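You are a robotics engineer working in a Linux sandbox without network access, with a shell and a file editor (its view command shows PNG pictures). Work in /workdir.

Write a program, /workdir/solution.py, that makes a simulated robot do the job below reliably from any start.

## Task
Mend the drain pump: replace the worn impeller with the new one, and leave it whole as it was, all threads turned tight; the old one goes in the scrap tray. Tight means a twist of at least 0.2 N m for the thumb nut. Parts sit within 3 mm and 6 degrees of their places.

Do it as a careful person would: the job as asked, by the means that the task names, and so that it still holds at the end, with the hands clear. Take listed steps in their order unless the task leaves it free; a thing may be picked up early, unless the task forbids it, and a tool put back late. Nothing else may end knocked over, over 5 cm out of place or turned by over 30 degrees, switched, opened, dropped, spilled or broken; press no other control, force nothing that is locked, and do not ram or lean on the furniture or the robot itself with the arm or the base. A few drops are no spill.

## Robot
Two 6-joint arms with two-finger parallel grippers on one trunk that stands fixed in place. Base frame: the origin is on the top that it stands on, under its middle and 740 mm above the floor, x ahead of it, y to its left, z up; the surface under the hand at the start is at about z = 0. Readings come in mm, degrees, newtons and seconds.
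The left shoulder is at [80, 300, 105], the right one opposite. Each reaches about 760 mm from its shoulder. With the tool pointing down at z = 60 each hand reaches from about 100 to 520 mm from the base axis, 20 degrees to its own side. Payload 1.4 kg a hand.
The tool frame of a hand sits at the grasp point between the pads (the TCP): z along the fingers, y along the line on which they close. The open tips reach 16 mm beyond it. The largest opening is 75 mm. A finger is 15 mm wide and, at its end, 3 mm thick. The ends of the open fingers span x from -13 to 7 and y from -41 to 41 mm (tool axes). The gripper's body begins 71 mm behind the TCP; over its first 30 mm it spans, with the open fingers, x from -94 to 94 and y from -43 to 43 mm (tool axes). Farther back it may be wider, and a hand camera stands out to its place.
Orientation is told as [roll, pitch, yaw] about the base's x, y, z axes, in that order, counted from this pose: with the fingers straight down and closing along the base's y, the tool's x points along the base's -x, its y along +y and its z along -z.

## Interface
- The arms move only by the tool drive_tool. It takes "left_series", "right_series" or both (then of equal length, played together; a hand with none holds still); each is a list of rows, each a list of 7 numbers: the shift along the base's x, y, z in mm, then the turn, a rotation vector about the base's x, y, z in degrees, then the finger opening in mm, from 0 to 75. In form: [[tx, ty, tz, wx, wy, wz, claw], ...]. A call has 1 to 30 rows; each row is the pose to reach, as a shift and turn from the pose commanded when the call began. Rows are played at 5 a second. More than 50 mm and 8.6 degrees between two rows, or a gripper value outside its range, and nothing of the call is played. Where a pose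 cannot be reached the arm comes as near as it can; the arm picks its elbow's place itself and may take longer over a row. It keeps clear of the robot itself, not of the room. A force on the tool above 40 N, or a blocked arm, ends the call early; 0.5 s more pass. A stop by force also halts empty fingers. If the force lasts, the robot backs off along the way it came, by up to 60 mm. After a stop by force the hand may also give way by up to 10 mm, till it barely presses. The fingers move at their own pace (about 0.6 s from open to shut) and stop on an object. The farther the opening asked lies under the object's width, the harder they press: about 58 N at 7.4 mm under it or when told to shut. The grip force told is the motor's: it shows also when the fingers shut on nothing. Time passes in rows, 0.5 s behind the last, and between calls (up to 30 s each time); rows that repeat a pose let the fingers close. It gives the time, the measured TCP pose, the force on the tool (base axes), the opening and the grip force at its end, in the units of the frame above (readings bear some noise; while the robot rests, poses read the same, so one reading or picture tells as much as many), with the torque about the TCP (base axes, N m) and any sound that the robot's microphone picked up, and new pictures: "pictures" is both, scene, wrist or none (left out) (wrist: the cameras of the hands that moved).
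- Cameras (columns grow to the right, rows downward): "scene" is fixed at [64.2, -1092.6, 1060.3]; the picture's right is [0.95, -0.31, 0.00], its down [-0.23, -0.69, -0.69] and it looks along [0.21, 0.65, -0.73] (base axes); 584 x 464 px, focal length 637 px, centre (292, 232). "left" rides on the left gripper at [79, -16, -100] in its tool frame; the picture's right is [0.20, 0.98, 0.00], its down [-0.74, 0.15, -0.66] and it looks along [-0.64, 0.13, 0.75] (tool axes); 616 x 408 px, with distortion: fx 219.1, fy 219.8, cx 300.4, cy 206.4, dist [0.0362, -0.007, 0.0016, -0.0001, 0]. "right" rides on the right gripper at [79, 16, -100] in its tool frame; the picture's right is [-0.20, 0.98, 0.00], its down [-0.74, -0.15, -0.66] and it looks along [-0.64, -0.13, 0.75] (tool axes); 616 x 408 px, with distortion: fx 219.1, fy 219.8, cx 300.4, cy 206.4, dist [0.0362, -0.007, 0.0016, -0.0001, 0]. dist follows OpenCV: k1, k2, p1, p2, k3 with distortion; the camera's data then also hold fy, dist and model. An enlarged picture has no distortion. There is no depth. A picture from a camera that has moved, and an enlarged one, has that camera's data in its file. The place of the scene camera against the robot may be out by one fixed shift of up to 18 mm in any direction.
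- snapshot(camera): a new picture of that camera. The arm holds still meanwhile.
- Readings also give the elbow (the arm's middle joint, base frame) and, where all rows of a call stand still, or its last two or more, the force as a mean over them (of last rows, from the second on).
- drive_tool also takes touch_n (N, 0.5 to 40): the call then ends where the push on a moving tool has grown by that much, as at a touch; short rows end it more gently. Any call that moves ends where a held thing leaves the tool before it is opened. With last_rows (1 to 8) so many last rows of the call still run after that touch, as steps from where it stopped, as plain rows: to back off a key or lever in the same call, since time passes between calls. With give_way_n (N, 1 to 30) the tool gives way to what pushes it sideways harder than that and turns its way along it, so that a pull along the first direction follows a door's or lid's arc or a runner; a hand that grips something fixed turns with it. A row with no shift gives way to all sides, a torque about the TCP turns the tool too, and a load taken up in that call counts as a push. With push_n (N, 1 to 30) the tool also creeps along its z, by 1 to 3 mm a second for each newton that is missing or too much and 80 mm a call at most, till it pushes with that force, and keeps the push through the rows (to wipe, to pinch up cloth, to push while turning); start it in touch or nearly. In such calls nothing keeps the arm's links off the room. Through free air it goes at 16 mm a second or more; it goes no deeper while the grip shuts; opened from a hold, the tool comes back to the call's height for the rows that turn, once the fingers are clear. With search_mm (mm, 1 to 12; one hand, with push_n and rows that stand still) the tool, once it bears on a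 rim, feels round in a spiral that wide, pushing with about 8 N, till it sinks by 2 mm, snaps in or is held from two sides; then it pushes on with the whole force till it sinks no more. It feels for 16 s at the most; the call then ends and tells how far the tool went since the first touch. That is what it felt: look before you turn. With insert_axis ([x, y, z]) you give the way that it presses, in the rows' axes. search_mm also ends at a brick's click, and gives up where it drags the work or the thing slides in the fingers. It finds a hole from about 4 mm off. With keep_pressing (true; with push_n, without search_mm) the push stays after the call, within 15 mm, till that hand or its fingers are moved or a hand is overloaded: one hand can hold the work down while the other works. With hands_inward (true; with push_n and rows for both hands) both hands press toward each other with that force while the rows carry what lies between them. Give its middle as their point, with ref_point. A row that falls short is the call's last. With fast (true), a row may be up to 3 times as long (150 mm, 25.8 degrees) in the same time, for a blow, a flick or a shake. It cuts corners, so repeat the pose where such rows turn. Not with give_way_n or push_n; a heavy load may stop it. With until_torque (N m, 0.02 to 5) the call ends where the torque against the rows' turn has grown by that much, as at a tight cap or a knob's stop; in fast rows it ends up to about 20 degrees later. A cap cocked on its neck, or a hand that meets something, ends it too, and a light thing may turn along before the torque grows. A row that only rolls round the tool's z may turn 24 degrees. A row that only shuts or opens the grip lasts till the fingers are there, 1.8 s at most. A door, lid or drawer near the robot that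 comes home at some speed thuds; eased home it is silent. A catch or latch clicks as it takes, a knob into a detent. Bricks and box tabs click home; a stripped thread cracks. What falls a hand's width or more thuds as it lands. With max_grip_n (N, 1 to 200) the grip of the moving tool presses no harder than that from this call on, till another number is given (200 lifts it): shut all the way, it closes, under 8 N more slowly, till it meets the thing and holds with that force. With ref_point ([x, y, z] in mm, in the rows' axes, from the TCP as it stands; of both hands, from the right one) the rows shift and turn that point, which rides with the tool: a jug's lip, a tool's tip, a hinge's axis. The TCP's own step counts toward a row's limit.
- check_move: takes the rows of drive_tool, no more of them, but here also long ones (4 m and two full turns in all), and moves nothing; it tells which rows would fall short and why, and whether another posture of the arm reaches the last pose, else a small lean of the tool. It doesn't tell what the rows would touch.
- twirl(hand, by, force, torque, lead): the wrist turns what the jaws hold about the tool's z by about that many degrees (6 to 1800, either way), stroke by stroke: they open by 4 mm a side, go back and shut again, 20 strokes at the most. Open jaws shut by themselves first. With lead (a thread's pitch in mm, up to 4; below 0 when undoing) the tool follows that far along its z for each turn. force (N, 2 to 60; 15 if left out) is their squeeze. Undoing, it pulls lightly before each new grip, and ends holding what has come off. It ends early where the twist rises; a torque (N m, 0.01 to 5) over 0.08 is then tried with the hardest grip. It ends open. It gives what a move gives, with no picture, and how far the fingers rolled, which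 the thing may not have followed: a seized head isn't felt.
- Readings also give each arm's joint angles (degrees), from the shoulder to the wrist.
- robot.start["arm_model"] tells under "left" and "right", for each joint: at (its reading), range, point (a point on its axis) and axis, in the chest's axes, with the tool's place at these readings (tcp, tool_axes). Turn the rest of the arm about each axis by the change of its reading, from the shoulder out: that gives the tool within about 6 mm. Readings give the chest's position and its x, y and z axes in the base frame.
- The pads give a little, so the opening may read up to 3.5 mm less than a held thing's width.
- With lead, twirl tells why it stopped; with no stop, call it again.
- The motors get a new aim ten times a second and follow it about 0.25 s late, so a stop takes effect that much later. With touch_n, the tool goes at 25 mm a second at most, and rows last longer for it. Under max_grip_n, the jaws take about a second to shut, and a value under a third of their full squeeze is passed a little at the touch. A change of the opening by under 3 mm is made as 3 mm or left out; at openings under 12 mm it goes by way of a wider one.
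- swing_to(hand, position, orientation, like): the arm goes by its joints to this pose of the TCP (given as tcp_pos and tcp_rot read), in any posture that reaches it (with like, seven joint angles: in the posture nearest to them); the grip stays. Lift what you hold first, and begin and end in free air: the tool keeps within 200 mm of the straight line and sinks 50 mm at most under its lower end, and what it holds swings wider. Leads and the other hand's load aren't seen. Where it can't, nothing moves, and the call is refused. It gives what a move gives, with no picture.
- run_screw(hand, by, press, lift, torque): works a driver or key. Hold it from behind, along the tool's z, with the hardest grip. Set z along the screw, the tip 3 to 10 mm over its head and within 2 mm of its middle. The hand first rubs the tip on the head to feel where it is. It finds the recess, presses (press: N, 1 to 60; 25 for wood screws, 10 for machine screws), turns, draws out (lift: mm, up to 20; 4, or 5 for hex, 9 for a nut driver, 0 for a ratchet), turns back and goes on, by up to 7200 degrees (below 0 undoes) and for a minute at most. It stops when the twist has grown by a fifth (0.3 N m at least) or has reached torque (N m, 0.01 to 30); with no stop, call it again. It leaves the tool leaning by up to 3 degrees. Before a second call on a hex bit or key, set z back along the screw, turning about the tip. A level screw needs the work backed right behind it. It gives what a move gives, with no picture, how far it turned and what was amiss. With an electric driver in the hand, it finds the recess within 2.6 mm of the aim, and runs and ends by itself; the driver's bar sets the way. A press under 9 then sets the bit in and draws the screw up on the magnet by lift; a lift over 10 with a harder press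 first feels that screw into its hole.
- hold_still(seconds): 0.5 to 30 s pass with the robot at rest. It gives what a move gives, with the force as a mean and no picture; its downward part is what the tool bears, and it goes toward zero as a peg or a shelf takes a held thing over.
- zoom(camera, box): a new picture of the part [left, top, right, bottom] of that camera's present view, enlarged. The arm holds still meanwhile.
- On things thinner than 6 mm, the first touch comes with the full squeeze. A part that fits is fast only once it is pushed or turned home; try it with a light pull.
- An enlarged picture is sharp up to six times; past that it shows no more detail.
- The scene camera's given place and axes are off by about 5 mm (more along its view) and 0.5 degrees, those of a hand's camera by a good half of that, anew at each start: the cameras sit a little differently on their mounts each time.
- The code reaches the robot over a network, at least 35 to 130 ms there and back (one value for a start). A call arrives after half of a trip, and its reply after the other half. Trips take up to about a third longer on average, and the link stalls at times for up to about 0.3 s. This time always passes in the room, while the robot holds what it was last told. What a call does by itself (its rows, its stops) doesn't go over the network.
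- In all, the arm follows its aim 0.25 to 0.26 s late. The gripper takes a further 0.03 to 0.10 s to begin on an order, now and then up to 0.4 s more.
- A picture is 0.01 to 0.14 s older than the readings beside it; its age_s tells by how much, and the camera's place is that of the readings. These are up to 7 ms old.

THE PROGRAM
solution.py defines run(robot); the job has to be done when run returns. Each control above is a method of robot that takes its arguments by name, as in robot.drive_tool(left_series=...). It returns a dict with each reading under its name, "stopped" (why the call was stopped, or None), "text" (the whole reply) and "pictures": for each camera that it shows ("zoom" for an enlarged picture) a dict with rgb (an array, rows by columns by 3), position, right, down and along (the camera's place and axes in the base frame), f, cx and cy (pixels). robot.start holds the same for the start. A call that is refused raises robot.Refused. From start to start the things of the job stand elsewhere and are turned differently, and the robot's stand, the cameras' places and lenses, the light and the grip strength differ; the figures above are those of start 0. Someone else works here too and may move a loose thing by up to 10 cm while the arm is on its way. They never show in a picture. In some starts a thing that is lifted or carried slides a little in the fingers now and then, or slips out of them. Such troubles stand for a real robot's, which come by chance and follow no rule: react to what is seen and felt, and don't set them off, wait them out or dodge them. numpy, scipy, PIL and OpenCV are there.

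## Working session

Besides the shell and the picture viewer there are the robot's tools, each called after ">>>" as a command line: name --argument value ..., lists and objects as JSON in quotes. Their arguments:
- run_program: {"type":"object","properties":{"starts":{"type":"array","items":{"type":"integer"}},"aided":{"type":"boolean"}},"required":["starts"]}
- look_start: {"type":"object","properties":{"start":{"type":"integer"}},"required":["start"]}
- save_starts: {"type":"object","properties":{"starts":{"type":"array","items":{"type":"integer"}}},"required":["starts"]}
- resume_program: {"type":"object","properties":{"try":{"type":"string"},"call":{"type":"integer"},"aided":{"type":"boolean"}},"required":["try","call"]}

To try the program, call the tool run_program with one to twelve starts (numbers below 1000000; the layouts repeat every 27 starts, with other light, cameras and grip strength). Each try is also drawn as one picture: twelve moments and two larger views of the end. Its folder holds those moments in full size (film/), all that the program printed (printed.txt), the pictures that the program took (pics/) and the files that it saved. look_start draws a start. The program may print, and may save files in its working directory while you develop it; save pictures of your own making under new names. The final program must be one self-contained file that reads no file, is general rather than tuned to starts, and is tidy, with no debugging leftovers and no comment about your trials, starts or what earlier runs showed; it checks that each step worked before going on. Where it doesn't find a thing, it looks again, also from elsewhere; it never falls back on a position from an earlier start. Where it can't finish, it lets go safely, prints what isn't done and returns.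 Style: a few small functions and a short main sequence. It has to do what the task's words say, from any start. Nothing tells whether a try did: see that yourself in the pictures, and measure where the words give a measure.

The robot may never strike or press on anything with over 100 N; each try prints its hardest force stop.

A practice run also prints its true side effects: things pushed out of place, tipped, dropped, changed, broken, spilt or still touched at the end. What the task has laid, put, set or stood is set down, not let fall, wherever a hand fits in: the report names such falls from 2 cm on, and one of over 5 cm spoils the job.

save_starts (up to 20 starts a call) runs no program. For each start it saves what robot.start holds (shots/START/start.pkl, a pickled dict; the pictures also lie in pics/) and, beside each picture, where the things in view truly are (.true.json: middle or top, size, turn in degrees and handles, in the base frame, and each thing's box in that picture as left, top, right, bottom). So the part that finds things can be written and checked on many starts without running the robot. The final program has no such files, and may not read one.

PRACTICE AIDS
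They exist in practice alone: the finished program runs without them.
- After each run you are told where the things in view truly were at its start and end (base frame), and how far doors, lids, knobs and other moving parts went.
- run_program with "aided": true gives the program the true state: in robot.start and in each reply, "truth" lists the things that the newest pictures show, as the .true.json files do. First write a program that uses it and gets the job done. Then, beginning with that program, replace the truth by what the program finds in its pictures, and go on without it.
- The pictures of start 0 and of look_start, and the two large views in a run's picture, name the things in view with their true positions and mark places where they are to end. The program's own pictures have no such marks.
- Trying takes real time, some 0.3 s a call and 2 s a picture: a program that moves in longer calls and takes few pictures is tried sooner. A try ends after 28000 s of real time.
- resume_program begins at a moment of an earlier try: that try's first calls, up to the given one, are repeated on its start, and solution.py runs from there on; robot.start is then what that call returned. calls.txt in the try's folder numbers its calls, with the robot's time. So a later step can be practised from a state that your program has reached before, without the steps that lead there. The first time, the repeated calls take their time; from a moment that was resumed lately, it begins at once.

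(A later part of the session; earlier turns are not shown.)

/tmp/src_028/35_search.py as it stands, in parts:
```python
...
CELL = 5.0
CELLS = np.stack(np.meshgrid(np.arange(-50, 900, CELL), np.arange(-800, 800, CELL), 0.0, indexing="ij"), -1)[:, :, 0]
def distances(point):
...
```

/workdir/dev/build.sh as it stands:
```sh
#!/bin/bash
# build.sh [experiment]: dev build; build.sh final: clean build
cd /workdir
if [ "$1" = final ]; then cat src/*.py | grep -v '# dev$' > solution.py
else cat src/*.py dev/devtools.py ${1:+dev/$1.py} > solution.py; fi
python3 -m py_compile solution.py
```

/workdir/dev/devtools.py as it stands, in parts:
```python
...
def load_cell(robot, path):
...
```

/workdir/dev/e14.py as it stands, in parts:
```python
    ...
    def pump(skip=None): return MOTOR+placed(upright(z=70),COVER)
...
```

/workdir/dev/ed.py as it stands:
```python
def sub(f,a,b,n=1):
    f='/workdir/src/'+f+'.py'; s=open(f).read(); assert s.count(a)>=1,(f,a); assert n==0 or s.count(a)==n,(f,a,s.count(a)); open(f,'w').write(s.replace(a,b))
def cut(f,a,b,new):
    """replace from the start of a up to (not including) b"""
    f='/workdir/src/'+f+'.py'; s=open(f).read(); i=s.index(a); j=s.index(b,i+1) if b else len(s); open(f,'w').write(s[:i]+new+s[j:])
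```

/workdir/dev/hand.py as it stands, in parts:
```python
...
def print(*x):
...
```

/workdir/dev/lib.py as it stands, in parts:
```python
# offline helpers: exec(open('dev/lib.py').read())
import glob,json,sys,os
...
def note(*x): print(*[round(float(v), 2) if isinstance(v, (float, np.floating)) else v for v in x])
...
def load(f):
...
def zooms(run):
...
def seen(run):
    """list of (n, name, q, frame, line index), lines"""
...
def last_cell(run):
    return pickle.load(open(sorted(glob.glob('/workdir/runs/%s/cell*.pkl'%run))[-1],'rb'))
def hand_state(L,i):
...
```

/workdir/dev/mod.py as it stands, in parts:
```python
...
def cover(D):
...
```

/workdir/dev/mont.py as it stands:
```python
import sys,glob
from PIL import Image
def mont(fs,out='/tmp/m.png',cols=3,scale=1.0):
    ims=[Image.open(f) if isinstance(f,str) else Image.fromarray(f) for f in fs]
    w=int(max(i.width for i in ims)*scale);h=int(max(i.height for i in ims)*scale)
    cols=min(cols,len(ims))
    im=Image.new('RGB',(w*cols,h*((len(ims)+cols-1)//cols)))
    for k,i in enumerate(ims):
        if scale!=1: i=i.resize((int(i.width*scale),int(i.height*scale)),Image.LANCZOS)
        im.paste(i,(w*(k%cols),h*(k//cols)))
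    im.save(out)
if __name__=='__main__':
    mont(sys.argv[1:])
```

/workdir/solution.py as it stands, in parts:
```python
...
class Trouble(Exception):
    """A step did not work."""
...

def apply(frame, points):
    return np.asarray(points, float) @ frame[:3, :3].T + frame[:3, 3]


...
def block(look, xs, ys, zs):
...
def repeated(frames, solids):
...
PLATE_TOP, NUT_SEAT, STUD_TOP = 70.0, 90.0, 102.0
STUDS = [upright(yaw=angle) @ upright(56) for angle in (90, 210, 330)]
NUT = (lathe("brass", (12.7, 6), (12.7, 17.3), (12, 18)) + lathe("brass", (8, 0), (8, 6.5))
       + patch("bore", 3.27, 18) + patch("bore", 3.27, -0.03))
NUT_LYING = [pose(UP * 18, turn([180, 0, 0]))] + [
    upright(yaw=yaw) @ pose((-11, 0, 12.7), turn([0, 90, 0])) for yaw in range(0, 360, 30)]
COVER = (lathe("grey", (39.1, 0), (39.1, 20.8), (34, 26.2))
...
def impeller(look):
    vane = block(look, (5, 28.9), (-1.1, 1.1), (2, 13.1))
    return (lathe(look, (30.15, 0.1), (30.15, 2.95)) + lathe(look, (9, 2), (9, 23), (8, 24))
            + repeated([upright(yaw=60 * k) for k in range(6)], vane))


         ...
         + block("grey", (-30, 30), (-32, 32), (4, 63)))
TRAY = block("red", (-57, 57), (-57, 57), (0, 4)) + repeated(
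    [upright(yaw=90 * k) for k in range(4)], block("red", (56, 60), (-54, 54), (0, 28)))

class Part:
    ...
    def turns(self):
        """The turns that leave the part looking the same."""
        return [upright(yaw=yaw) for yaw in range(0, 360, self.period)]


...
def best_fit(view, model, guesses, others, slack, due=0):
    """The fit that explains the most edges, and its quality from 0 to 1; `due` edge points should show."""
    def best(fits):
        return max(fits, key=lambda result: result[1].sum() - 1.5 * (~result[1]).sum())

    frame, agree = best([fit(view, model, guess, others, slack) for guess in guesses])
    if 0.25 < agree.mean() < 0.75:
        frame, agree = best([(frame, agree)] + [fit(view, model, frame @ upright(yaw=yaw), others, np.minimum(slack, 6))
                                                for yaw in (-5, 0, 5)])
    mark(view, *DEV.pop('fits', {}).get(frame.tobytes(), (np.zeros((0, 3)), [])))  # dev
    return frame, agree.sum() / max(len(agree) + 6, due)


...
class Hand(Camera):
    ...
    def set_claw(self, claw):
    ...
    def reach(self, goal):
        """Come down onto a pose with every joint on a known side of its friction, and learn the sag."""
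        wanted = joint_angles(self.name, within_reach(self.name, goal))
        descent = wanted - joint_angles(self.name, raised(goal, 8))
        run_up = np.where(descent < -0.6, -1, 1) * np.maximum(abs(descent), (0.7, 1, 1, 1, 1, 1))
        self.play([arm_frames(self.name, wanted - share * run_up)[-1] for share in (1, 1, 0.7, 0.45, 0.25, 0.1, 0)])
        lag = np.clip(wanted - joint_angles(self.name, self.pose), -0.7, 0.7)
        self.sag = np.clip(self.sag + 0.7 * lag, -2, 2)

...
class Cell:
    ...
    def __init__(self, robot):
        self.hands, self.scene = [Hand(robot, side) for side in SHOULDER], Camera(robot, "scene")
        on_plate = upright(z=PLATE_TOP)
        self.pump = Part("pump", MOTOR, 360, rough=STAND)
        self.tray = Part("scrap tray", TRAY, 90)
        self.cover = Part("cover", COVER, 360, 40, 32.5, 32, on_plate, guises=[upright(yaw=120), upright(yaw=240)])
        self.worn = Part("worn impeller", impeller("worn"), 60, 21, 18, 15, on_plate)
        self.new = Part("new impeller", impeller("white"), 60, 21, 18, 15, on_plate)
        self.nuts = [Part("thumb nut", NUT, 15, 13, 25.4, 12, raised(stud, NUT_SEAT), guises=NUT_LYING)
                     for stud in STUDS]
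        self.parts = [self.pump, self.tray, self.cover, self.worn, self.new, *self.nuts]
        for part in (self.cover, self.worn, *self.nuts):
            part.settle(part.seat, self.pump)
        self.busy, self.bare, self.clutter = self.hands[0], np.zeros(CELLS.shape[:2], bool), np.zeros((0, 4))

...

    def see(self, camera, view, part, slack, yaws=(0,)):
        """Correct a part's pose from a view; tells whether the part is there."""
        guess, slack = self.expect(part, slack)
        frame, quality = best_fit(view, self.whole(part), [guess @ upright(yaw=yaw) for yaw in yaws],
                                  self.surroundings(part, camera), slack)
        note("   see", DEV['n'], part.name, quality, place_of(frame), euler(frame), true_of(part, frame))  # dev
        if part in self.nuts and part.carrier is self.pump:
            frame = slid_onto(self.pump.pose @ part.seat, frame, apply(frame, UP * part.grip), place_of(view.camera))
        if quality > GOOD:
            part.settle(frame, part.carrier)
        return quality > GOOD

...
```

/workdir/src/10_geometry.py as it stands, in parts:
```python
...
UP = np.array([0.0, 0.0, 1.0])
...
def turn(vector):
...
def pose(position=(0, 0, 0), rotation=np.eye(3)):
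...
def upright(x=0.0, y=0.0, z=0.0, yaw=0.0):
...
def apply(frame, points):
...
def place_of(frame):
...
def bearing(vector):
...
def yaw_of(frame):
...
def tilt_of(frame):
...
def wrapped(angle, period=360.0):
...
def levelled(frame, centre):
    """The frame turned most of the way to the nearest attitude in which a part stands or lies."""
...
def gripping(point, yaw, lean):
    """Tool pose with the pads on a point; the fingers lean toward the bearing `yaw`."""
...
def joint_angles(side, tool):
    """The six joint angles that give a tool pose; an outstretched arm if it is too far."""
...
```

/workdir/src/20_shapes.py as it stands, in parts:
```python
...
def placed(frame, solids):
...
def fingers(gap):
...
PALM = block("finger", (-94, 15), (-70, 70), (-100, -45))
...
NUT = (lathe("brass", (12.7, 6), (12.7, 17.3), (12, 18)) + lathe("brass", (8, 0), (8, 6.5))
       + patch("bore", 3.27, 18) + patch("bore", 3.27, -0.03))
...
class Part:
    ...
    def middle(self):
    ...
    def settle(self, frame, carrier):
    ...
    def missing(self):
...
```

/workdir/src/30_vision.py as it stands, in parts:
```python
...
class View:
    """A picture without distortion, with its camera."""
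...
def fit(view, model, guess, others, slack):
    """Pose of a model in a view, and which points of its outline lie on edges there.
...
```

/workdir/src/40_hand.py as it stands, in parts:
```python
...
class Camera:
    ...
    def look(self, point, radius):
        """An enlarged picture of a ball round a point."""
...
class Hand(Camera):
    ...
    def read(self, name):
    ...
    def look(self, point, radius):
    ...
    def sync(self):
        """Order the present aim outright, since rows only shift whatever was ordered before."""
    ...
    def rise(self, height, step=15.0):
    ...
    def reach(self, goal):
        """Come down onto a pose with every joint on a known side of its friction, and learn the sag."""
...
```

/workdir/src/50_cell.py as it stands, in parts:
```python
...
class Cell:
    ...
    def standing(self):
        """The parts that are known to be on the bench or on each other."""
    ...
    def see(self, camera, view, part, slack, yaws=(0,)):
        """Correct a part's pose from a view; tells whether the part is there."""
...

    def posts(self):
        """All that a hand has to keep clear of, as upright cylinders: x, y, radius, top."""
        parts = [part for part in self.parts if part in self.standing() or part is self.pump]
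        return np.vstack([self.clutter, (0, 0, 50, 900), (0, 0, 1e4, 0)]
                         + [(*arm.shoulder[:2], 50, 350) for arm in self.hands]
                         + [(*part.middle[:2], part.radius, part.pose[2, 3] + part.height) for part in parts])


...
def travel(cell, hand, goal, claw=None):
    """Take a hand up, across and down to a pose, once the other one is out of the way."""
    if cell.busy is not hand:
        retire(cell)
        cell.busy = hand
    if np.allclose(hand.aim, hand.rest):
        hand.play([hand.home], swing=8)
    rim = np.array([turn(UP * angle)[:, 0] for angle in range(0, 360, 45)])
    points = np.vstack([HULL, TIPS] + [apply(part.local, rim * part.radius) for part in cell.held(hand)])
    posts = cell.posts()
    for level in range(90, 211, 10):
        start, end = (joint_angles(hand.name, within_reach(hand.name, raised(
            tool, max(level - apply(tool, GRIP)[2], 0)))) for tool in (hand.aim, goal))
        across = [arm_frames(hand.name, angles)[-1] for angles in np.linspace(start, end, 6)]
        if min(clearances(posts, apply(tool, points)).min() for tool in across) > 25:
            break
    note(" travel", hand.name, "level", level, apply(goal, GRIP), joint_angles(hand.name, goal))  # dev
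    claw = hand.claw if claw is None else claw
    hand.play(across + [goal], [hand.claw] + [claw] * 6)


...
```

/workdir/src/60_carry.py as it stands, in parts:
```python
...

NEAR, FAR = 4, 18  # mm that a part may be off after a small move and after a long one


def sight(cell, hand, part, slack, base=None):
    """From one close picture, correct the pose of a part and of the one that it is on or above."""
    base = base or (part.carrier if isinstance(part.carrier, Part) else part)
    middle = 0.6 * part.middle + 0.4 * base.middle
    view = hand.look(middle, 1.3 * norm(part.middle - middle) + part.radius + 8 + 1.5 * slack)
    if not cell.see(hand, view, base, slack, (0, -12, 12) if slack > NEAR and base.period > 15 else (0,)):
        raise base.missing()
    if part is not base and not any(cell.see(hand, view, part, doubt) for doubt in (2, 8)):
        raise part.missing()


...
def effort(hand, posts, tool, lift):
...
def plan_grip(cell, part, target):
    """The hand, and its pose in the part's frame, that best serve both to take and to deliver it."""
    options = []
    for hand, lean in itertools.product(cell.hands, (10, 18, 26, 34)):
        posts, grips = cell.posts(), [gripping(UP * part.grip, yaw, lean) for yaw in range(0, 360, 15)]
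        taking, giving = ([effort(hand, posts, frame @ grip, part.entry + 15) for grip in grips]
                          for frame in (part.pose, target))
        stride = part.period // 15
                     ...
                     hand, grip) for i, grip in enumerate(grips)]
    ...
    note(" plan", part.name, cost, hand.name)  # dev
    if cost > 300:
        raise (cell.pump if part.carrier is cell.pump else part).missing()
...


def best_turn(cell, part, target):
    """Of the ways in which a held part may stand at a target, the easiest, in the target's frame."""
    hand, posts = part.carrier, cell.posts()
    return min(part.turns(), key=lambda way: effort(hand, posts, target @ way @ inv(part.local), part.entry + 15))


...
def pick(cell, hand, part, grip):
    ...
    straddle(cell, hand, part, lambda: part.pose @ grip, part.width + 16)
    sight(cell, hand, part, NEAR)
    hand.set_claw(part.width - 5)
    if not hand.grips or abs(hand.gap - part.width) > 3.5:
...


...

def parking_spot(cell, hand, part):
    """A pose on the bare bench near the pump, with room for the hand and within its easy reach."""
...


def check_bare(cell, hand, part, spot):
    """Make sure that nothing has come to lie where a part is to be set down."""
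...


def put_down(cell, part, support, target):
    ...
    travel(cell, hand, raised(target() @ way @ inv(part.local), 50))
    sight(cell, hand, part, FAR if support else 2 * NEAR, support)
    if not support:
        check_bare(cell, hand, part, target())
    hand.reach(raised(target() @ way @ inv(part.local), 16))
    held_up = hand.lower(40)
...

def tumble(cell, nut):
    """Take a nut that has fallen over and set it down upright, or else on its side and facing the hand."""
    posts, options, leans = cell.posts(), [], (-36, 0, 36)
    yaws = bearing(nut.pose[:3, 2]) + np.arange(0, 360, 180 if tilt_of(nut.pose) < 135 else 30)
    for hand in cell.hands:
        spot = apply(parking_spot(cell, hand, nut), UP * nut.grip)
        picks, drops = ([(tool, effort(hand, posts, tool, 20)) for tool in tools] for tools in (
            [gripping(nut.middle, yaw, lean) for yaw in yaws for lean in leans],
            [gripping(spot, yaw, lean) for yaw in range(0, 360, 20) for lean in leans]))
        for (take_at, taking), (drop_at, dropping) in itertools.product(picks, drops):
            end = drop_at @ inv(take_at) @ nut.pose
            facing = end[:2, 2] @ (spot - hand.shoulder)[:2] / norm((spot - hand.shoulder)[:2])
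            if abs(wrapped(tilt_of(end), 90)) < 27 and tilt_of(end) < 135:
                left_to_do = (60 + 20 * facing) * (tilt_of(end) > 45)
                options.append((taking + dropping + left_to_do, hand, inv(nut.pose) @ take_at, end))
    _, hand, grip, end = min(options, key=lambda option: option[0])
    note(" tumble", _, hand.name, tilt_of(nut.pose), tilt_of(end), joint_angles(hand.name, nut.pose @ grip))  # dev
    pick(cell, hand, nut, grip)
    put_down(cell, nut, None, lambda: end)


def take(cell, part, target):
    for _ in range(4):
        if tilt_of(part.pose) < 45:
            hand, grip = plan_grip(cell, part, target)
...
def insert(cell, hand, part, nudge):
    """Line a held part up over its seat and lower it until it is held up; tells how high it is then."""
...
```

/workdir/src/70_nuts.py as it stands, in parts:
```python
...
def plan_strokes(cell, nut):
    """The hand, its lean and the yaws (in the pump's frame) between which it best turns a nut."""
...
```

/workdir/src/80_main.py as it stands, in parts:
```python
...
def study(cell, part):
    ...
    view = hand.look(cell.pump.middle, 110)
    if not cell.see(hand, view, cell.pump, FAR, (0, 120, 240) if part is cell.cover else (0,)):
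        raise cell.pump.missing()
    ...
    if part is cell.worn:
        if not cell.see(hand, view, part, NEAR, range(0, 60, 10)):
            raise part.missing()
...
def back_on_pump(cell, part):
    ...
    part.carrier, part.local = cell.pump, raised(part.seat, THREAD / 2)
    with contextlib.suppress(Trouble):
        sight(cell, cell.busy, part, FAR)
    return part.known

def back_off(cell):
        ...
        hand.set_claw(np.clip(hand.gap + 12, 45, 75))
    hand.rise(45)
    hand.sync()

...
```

View /tmp/m.png

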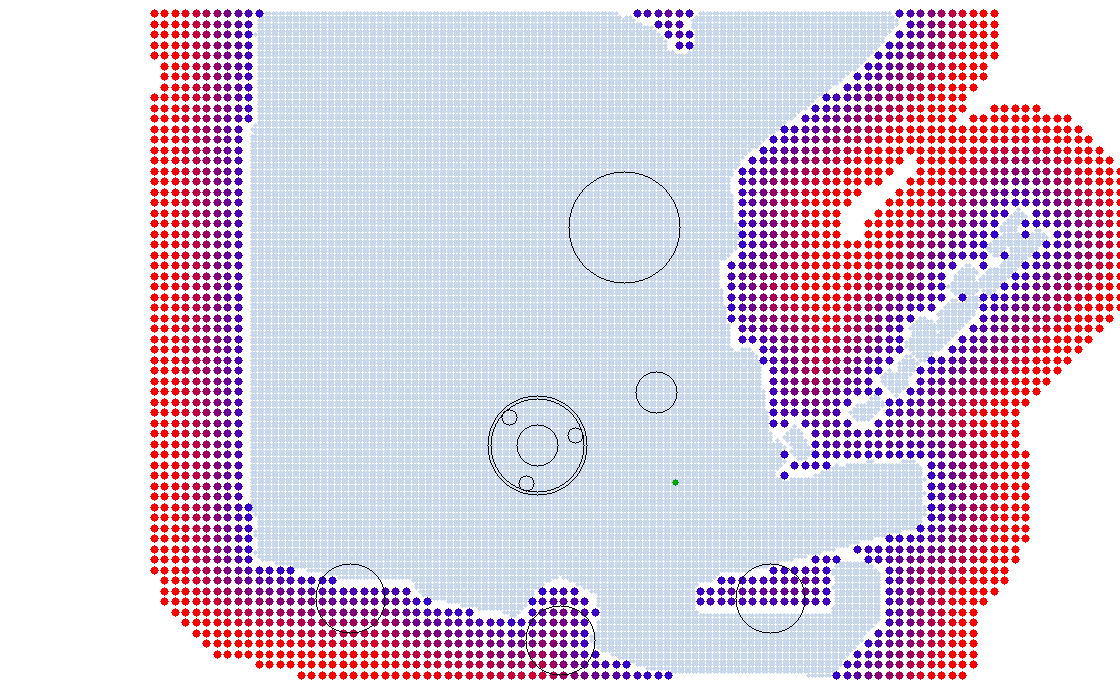

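```bash
cd /workdir && cat > /tmp/p.py <<'E'
import sys; sys.path.insert(0,'dev')
from ed import *
sub('50_cell','def posts(self):','def posts(self, hand):')
sub('50_cell','[(*arm.shoulder[:2], 50, 350) for arm in self.hands]','[(*arm.shoulder[:2], 50, 140 if arm is hand else 350) for arm in self.hands]')
sub('50_cell','posts = cell.posts()','posts = cell.posts(hand)')
sub('60_carry','posts, grips = cell.posts(),','posts, grips = cell.posts(hand),')
sub('60_carry','hand, posts = part.carrier, cell.posts()','hand, posts = part.carrier, cell.posts(part.carrier)')
sub('70_nuts','posts = cell.posts()','posts = cell.posts(hand)')
cut('60_carry','def parking_spot','def check_bare','''def parking_spot(cell, hand, part, space=60):
    """A pose on the bare bench near a part, with space for the hand and within its easy reach."""
    free = cell.bare.copy()
    for other in cell.standing():
        if other is not part:
            free &= distances(other.middle) > other.radius + (40 if other.rough else 0)
    room = distance_transform_edt(free) * CELL - part.radius
    cost = (distances(part.middle) + 4 * (abs(distances(hand.shoulder) - 300) - 70).clip(0)
            + 3 * (space - room).clip(0) + 1000 * (room < 25))
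    spot = CELLS[np.unravel_index(cost.argmin(), cost.shape)]
    return upright(*spot, yaw_of(part.pose) + bearing(spot - hand.shoulder) - bearing(part.middle - hand.shoulder))


''')
sub('60_carry','''    sight(cell, hand, part, FAR if support else 2 * NEAR, support)
    if not support:
        check_bare(cell, hand, part, target())
''','''    if support:
        sight(cell, hand, support, FAR)
    else:
        check_bare(cell, hand, part, target())
    cell.see(hand, hand.look(part.middle, part.radius + 20), part, 2 * NEAR)
''')
cut('60_carry','def tumble','def take','''def tumble(cell, nut):
    """Take a nut that has fallen over and set it down upright, or else on its side and facing the hand."""
    options, leans = [], (-36, 0, 36)
    yaws = bearing(nut.pose[:3, 2]) + np.arange(0, 360, 180 if tilt_of(nut.pose) < 135 else 30)
    for hand in cell.hands:
        posts, spot = cell.posts(hand), apply(parking_spot(cell, hand, nut, 120), UP * nut.grip)
        picks, drops = ([(tool, effort(hand, posts, tool, 20)) for tool in tools] for tools in (
            [gripping(nut.middle, yaw, lean) for yaw in yaws for lean in leans],
            [gripping(spot, yaw, lean) for yaw in range(0, 360, 20) for lean in leans]))
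        for (take_at, taking), (drop_at, dropping) in itertools.product(picks, drops):
            end = drop_at @ inv(take_at) @ nut.pose
            facing = end[:2, 2] @ (spot - hand.shoulder)[:2] / norm((spot - hand.shoulder)[:2])
            if abs(wrapped(tilt_of(end), 90)) < 27 and tilt_of(end) < 135:
                left_to_do = (120 + 30 * facing) * (tilt_of(end) > 45)
                options.append((taking + dropping + left_to_do, hand, inv(nut.pose) @ take_at, end))
    cost, hand, grip, end = min(options, key=lambda option: option[0])
    note(" tumble", cost, hand.name, tilt_of(nut.pose), tilt_of(end), joint_angles(hand.name, nut.pose @ grip), place_of(end))  # dev
    if cost > 150 + HOPELESS:
        raise nut.missing()
    pick(cell, hand, nut, grip)
    put_down(cell, nut, None, lambda: end)


''')
sub('60_carry','if cost > 300:','if cost > HOPELESS:')
sub('60_carry','after a long one\n','after a long one\nHOPELESS = 250  # effort beyond which a grip is not tried\n')
sub('80_main','''    hand.rise(45)
    hand.sync()''','''    with contextlib.suppress(Trouble):
        hand.rise(45, step=48)
    hand.sync()''')
E
python3 /tmp/p.py && cat > /tmp/t2.py <<'E'
exec(open('dev/lib.py').read())
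for run in sorted(glob.glob('runs/030_*')+glob.glob('runs/031_*')):
    fs=sorted(glob.glob(run+'/cell*.pkl'))
    if len(fs)<2: continue
    cell=load_cell(None,fs[1]); print(run)
    for n in cell.nuts: plan_strokes(cell,n)
    plan_grip(cell,cell.cover,parking_spot(cell,cell.busy,cell.cover))
def pick(cell,hand,nut,grip): pass
def put_down(cell,nut,_,target): nut.settle(levelled(levelled(levelled(target(),target()[:3,3]),target()[:3,3]),target()[:3,3]),None); nut.local=pose(UP*(12.7-nut.middle[2]))@nut.local
for f in sorted(glob.glob('runs/031_*/cell*.pkl')):
    cell=load_cell(None,f)
    for n in cell.nuts:
        if n.carrier is None and n.known and tilt_of(n.pose)>45:
            print(f,n.middle)
            try: take(cell,n,cell.pump.pose@n.seat)
            except Trouble as t: print(t)
E
python3 /tmp/t2.py 2>&1 | cut -c1-150
```

```text
runs/030_start0
 strokes [32, 'right', 10, 2, 202]
 strokes [32, 'right', 10, 22, 222]
 strokes [37, 'right', 10, 1, 181]
 plan cover 2.51 right
runs/030_start19
 strokes [55, 'right', 10, 65, 185]
 strokes [39, 'right', 10, 100, 260]
 strokes [31, 'right', 10, 80, 280]
 plan cover 2.5 right
runs/030_start5
 strokes [67, 'right', 20, 53, 153]
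 strokes [40, 'right', 10, 32, 192]
 strokes [35, 'right', 10, 8, 188]
 plan cover 4.81 right
runs/031_start13
 strokes [35, 'right', 10, 125, 325]
 strokes [35, 'left', 10, 20, 200]
 strokes [60, 'left', 20, 10, 130]
 plan cover 3.1 right
runs/031_start2
 strokes [31, 'right', 10, -27, 173]
 strokes [38, 'right', 10, -21, 179]
 strokes [33, 'right', 10, -43, 157]
 plan cover 3.13 right
runs/031_start24
 strokes [36, 'right', 10, 126, 306]
 strokes [36, 'left', 10, 34, 214]
 strokes [31, 'left', 10, 9, 209]
 plan cover 5.93 right
runs/031_start32
 strokes [68, 'right', 20, 53, 153]
 strokes [38, 'right', 10, 32, 192]
 strokes [35, 'right', 10, 8, 188]
 plan cover 4.92 right
runs/031_start13/cell0088.pkl [ 269.2 -128.     4.6]
 tumble 143.71 left 177.61 105.61 [-55.6  48.8  62.7  67.6  54.   88.4] [299.3 297.8  16.4]
 tumble 33.23 left 92.45 20.45 [-17.2 -20.3 148.6  30.2 119.6 -51.4] [293.4 292.8   1.2]
 plan thumb nut 11.71 left
runs/031_start13/cell0190.pkl [ 268.  -125.3   12.9]
 tumble 55.24 right 92.1 20.1 [ 39.9 -18.8 149.9  12.9  90.3  -0.4] [ 295.8 -160.7    1.1]
 plan thumb nut 7.46 right
runs/031_start13/cell0297.pkl [ 272.5 -130.1   12.4]
 tumble 53.55 right 92.09 20.09 [ 38.1 -18.6 149.8  12.7  91.3  -1.8] [ 295.8 -160.7    1.1]
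 plan thumb nut 7.46 right
runs/031_start13/cell0381.pkl [ 261.3 -103.8    8.3]
 tumble 146.77 left 179.11 108.0 [-54.8  46.2  66.6  71.9  54.3  97.9] [299.1 297.9  16.9]
 tumble 33.27 left 92.45 20.45 [-17.4 -19.9 148.2  30.8 120.  -52.7] [293.4 292.8   1.2]
 plan thumb nut 11.71 left
runs/031_start13/cell0487.pkl [ 283.  -129.9   12.1]
 tumble 53.97 right 92.08 20.08 [ 36.6 -16.2 148.4  11.8  91.8  -2.5] [ 295.8 -160.7    1.1]
 plan thumb nut 7.46 right
runs/031_start13/cell0593.pkl [ 285.6 -126.    12.2]
 tumble 55.51 right 92.11 20.11 [ 36.9 -15.  147.6  11.5  91.8  -2.5] [ 295.8 -160.7    1.1]
 plan thumb nut 7.46 right
runs/031_start13/cell0757.pkl [278.4 217.    6.4]
 tumble 138.3 left 178.26 107.12 [-14.5 -27.7 156.   17.7  77.5  17.8] [299.4 297.5  16.7]
 tumble 33.15 left 92.45 20.45 [-16.9 -21.  149.1  29.4 118.9 -49.4] [293.4 292.8   1.2]
 plan thumb nut 5.73 left
runs/031_start2/cell0141.pkl [64.3 -9.6 14.3]
 tumble 1304.51 right 91.34 91.34 [ 90.   17.2 108.4  54.4  90.   -6. ] [160.3  58.1  13.3]
the thumb nut is not where it should be
runs/031_start2/cell0229.pkl [ 57.9 -23.6  12.6]
 tumble 2119.07 left 91.14 91.14 [-89.6  24.1  99.2  56.7  90.   -5.8] [206.3  84.1  13.3]
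the thumb nut is not where it should be
runs/031_start2/cell0234.pkl [ 57.9 -23.6  12.6]
 tumble 2119.07 left 91.14 91.14 [-89.6  24.1  99.2  56.7  90.   -5.8] [206.3  84.1  13.3]
the thumb nut is not where it should be
runs/031_start24/cell0121.pkl [ 225.1 -206.6    6.4]
 tumble 52.92 right 90.13 18.13 [ 59.3  19.4 125.2  63.1  66.1 -37.5] [ 236.3 -158.7    1. ]
 plan thumb nut 5.87 right
runs/031_start24/cell0161.pkl [ 242.  -154.6    9.4]
 tumble 169.31 right 179.38 107.69 [ 36.2 -29.8 156.5  17.6  94.8  -6.6] [ 234.1 -144.5   16.8]
 tumble 49.92 right 92.45 20.45 [ 21.5  -1.3 132.5  54.5 125.6 -99.8] [ 235.6 -155.     1.2]
 plan thumb nut 5.8 right
runs/031_start24/cell0343.pkl [385.4 108.8   5.5]
 tumble 181.43 left 179.71 108.15 [-19.9  28.4  96.7  58.2  54.1  95.4] [426.  235.4  16.9]
 tumble 39.07 left 92.45 20.45 [-22.6  20.6 106.4  47.5 125.6 -80.5] [419.2 220.7   1.2]
 plan thumb nut 4.59 left
runs/031_start32/cell0099.pkl [ 375.8 -434.8    6.8]
 tumble 159.32 right 179.53 108.0 [-34.1  11.8 119.9  34.7 123.7 -66.4] [ 314.1 -525.4   16.9]
 tumble 37.17 right 92.45 20.45 [-27.7  18.4 109.3  53.6  54.   92.3] [ 317.8 -518.8    1.2]
 plan thumb nut 5.26 right
runs/031_start32/cell0140.pkl [ 371.7 -436.     8.5]
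 tumble 156.85 right 178.86 106.86 [-34.6  10.8 120.8  34.5 123.5 -65.8] [ 314.  -525.5   16.7]
 tumble 37.08 right 92.45 20.45 [-27.7  18.7 109.   54.   54.   92.8] [ 317.8 -518.8    1.2]
 plan thumb nut 5.27 right
runs/031_start32/cell0175.pkl [ 348.9 -466.6   12. ]
 tumble 107.48 right 90.39 90.39 [-36.4  21.1 103.5  55.3  90.   62.5] [ 329.7 -523.1   13.1]
 tumble 33.09 right 90.13 18.13 [-39.5  -2.5 137.2   9.3  89.7   0.4] [ 318.  -518.4    1. ]
 plan thumb nut 5.27 right
runs/031_start32/cell0298.pkl [ 490.7 -505.3   12.8]
 tumble 130.72 right 88.79 88.79 [-30.1  45.3  65.   69.7  90.  114.3] [ 359.7 -538.1   12.7]
 tumble 33.19 right 89.58 17.58 [-38.1   4.6 130.    9.4  88.9   1.6] [ 348.1 -533.3    1. ]
 plan thumb nut 9.67 right
```

```bash
cd /workdir && cat > /tmp/t3.py <<'E'
exec(open('dev/lib.py').read())
flip=pose(UP*24,turn([180,0,0]))
for run in ['031_start13','031_start24','030_start5','030_start19','030_start0']:
    S,L=seen(run); Z=zooms(run); data=last_cell(run); cnt=0
    for n,name,q,frame,i in S:
        if name!='thumb nut' or frame[2,3]>40 or 45<tilt_of(frame)<135 or 'spot' in L[i]: continue
        nxt=L[i+1]
        if 'gap 2' not in nxt or nxt.split()[4]!='1': continue
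        h,gap=hand_state(L,i); v=View(load(Z[n-1]),data['cams'][h]['correction'])
        tool=v.camera@inv(data['cams'][h]['mount']@data['cams'][h]['correction'])
        body=placed(tool,fingers(gap)+PALM); out=[]
        for g in (np.eye(4),flip):
            f,a=fit(v,NUT,frame@g,body,(4,4,2,4)); out.append((int(tilt_of(f)),int(a.sum()),int((~a).sum()),float(a.sum()-1.5*(~a).sum())))
        print(run,n,q,L[i].split('(')[-1],out)
E
python3 /tmp/t3.py 2>&1 | cut -c1-150
```

```text
031_start13 35 0.89 278, -147, 9, -53, 180) [(179, 147, 11, 130.5), (0, 76, 80, -44.0)]
031_start13 91 0.96 284, -146, 9, 166, 0) [(2, 158, 1, 156.5), (177, 109, 49, 35.5)]
031_start13 99 0.71 270, -143, 9, -153, 180) [(2, 120, 44, 54.0), (177, 134, 26, 95.0)]
031_start13 103 0.9    see 103 thumb nut 0.9 [ 261.  -117.2   25.3] [-179.8    1.4   -2. ]  [(178, 156, 8, 144.0), (1, 141, 20, 111.0)]
031_start13 196 0.78 279, 208, 9, 21, 180) [(179, 128, 26, 89.0), (1, 89, 68, -13.0)]
031_start13 208 0.95 289, 213, 9, 165, 0) [(1, 152, 3, 147.5), (178, 96, 60, 6.0)]
031_start13 213 0.95 287, 210, 9, 180, 0) [(2, 155, 2, 152.0), (178, 109, 51, 32.5)]
031_start24 40 0.94 282, -60, 9, -103, 0) [(1, 146, 4, 140.0), (177, 72, 84, -54.0)]
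031_start24 53 0.96 259, -187, 9, 110, 0) [(1, 159, 0, 159.0), (179, 102, 57, 16.5)]
031_start24 59 0.87    see 59 thumb nut 0.87 [ 244.8 -153.5   17.6] [179.4   2.6  -0.5]  [(175, 112, 40, 52.0), (2, 74, 78, -43.0)]
031_start24 70 0.94 238, -144, 9, -108, 0) [(2, 163, 1, 161.5), (177, 107, 53, 27.5)]
031_start24 120 0.86 381, 115, 9, -76, 180) [(178, 137, 16, 113.0), (1, 60, 91, -76.5)]
030_start5 127 0.89 377, -477, 9, -164, 0) [(0, 109, 14, 88.0), (178, 58, 61, -33.5)]
030_start5 162 0.93 319, -222, 9, 81, 0) [(0, 121, 4, 115.0), (179, 85, 41, 23.5)]
030_start5 190 0.92 303, -421, 9, -55, 0) [(0, 123, 4, 117.0), (179, 85, 43, 20.5)]
030_start19 127 0.86 165, -91, 9, -85, 0) [(0, 114, 11, 97.5), (179, 77, 50, 2.0)]
030_start19 167 0.92 239, -1, 9, -19, 0) [(2, 124, 2, 121.0), (177, 80, 46, 11.0)]
030_start19 202 0.87 86, 5, 9, 165, 0) [(1, 108, 11, 91.5), (179, 47, 75, -65.5)]
030_start0 108 0.91 403, -364, 9, -162, 0) [(0, 122, 6, 113.0), (179, 78, 48, 6.0)]
030_start0 132 0.89 192, -105, 9, -107, 0) [(0, 118, 10, 103.0), (179, 73, 54, -8.0)]
030_start0 161 0.93 349, -421, 9, -161, 0) [(1, 123, 5, 115.5), (178, 82, 45, 14.5)]
```

```bash
cd /workdir && cat > /tmp/t4.py <<'E'
import glob,re,numpy as np
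for run in sorted(glob.glob('runs/03[01]_*')):
    L=open(run+'/log.txt').read().split('\n'); out=[]
    for i,l in enumerate(L):
        if l.startswith('  miss') and L[i+1].startswith(('    .','  !!')) and int(L[i+1].split()[4])>=7:
            v=[float(x) for x in re.findall(r'-?\d+\.?\d*',L[i+1].split('lag')[1].split('F')[0])]; out.append(np.linalg.norm(v))
    print(run,len(out),np.round(sorted(out)[-6:],1))
E
python3 /tmp/t4.py
```

```text
runs/030_start0 46 [2.  2.1 2.3 2.5 2.7 2.8]
runs/030_start13 0 []
runs/030_start19 50 [2.5 2.6 2.6 3.2 4.2 4.4]
runs/030_start5 29 [2.1 2.3 2.7 2.7 3.1 3.8]
runs/031_start13 53 [2.5 2.5 2.5 2.5 2.6 2.6]
runs/031_start2 6 [0.2 0.8 1.1 1.2 1.3 4.2]
runs/031_start24 44 [15.6 16.1 17.1 17.3 39.  44.6]
runs/031_start32 17 [1.9 2.8 3.  3.  3.1 3.7]
```

```bash
cd /workdir && cat > /tmp/p.py <<'E'
import sys; sys.path.insert(0,'dev')
from ed import *
sub('40_hand','''        lag = np.clip(wanted''','''        if norm(place_of(self.pose) - place_of(self.aim)) > 10:
            raise Trouble(f"something is in the way of the {self.name} hand")
        lag = np.clip(wanted''')
sub('10_geometry','''def apply(frame''','''def yawed(*yaws):
    return [upright(yaw=yaw) for yaw in yaws]


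def apply(frame''')
sub('20_shapes','''NUT_LYING = [pose(UP * 18, turn([180, 0, 0]))] + [
    upright(yaw=yaw) @ pose((-11, 0, 12.7), turn([0, 90, 0])) for yaw in range(0, 360, 30)]''','''NUT_FLIPPED = pose(UP * 21, turn([180, 0, 0]))
NUT_LYING = [way @ pose((-11, 0, 12.7), turn([0, 90, 0])) for way in yawed(*range(0, 360, 30))]''')
sub('20_shapes','repeated([upright(yaw=60 * k) for k in range(6)], vane)','repeated(yawed(*range(0, 360, 60)), vane)')
sub('20_shapes','''TRAY = block("red", (-57, 57), (-57, 57), (0, 4)) + repeated(
    [upright(yaw=90 * k) for k in range(4)], block("red", (56, 60), (-54, 54), (0, 28)))''','''TRAY = (block("red", (-57, 57), (-57, 57), (0, 4))
        + repeated(yawed(0, 90, 180, 270), block("red", (56, 60), (-54, 54), (0, 28))))''')
sub('20_shapes','return [upright(yaw=yaw) for yaw in range(0, 360, self.period)]','return yawed(*range(0, 360, self.period))')
sub('20_shapes','STUDS = [upright(yaw=angle) @ upright(56) for angle in (90, 210, 330)]','STUDS = [way @ upright(56) for way in yawed(90, 210, 330)]')
sub('30_vision','''[fit(view, model, frame @ upright(yaw=yaw), others, np.minimum(slack, 6))
                                                for yaw in (-5, 0, 5)])''','''[fit(view, model, frame @ way, others, np.minimum(slack, 6))
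                                                for way in yawed(-5, 0, 5)])''')
sub('50_cell','guises=[upright(yaw=120), upright(yaw=240)]','guises=yawed(120, 240)')
sub('50_cell','guises=NUT_LYING)','guises=[NUT_FLIPPED, *NUT_LYING])')
sub('50_cell','''part, slack, yaws=(0,)):
        """Correct a part's pose from a view; tells whether the part is there."""''','''part, slack, ways=()):
        """Correct a part's pose from a view, trying it also in other `ways`; tells whether it is there."""''')
sub('50_cell','[guess @ upright(yaw=yaw) for yaw in yaws]','[guess] + [guess @ way for way in ways]')
sub('60_carry','''    if not cell.see(hand, view, base, slack, (0, -12, 12) if slack > NEAR and base.period > 15 else (0,)):
        raise base.missing()
''','''    axis, ways = base.pose[:3, 2], [NUT_FLIPPED] if base in cell.nuts else yawed(-12, 12)
    if not cell.see(hand, view, base, slack, ways if slack > NEAR else ()):
        raise base.missing()
    if axis @ base.pose[:3, 2] < 0:
        raise Trouble(f"the {base.name} is the other way round")
''')
sub('60_carry','''    sight(cell, hand, part, NEAR)
    hand.set_claw(part.width - 5)''','''    sight(cell, hand, part, NEAR + 1)
    hand.set_claw(part.width - 5)''')
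sub('80_main','(0, 120, 240) if part is cell.cover else (0,))','cell.cover.guises[1:] if part is cell.cover else ())')
sub('80_main','range(0, 60, 10))','yawed(10, 20, 30, 40, 50))')
E
python3 /tmp/p.py && sed -i 's/sight(cell, hand, part, NEAR + 1)/sight(cell, hand, part, 2 * NEAR)/; ' src/60_carry.py && sed -i 's/cell.cover.guises\[1:\] if part/yawed(120, 240) if part/' src/80_main.py && dev/build.sh && python3 -c "
import ast,sys
exec(open('solution.py').read())"
```

```text
(no output)
```

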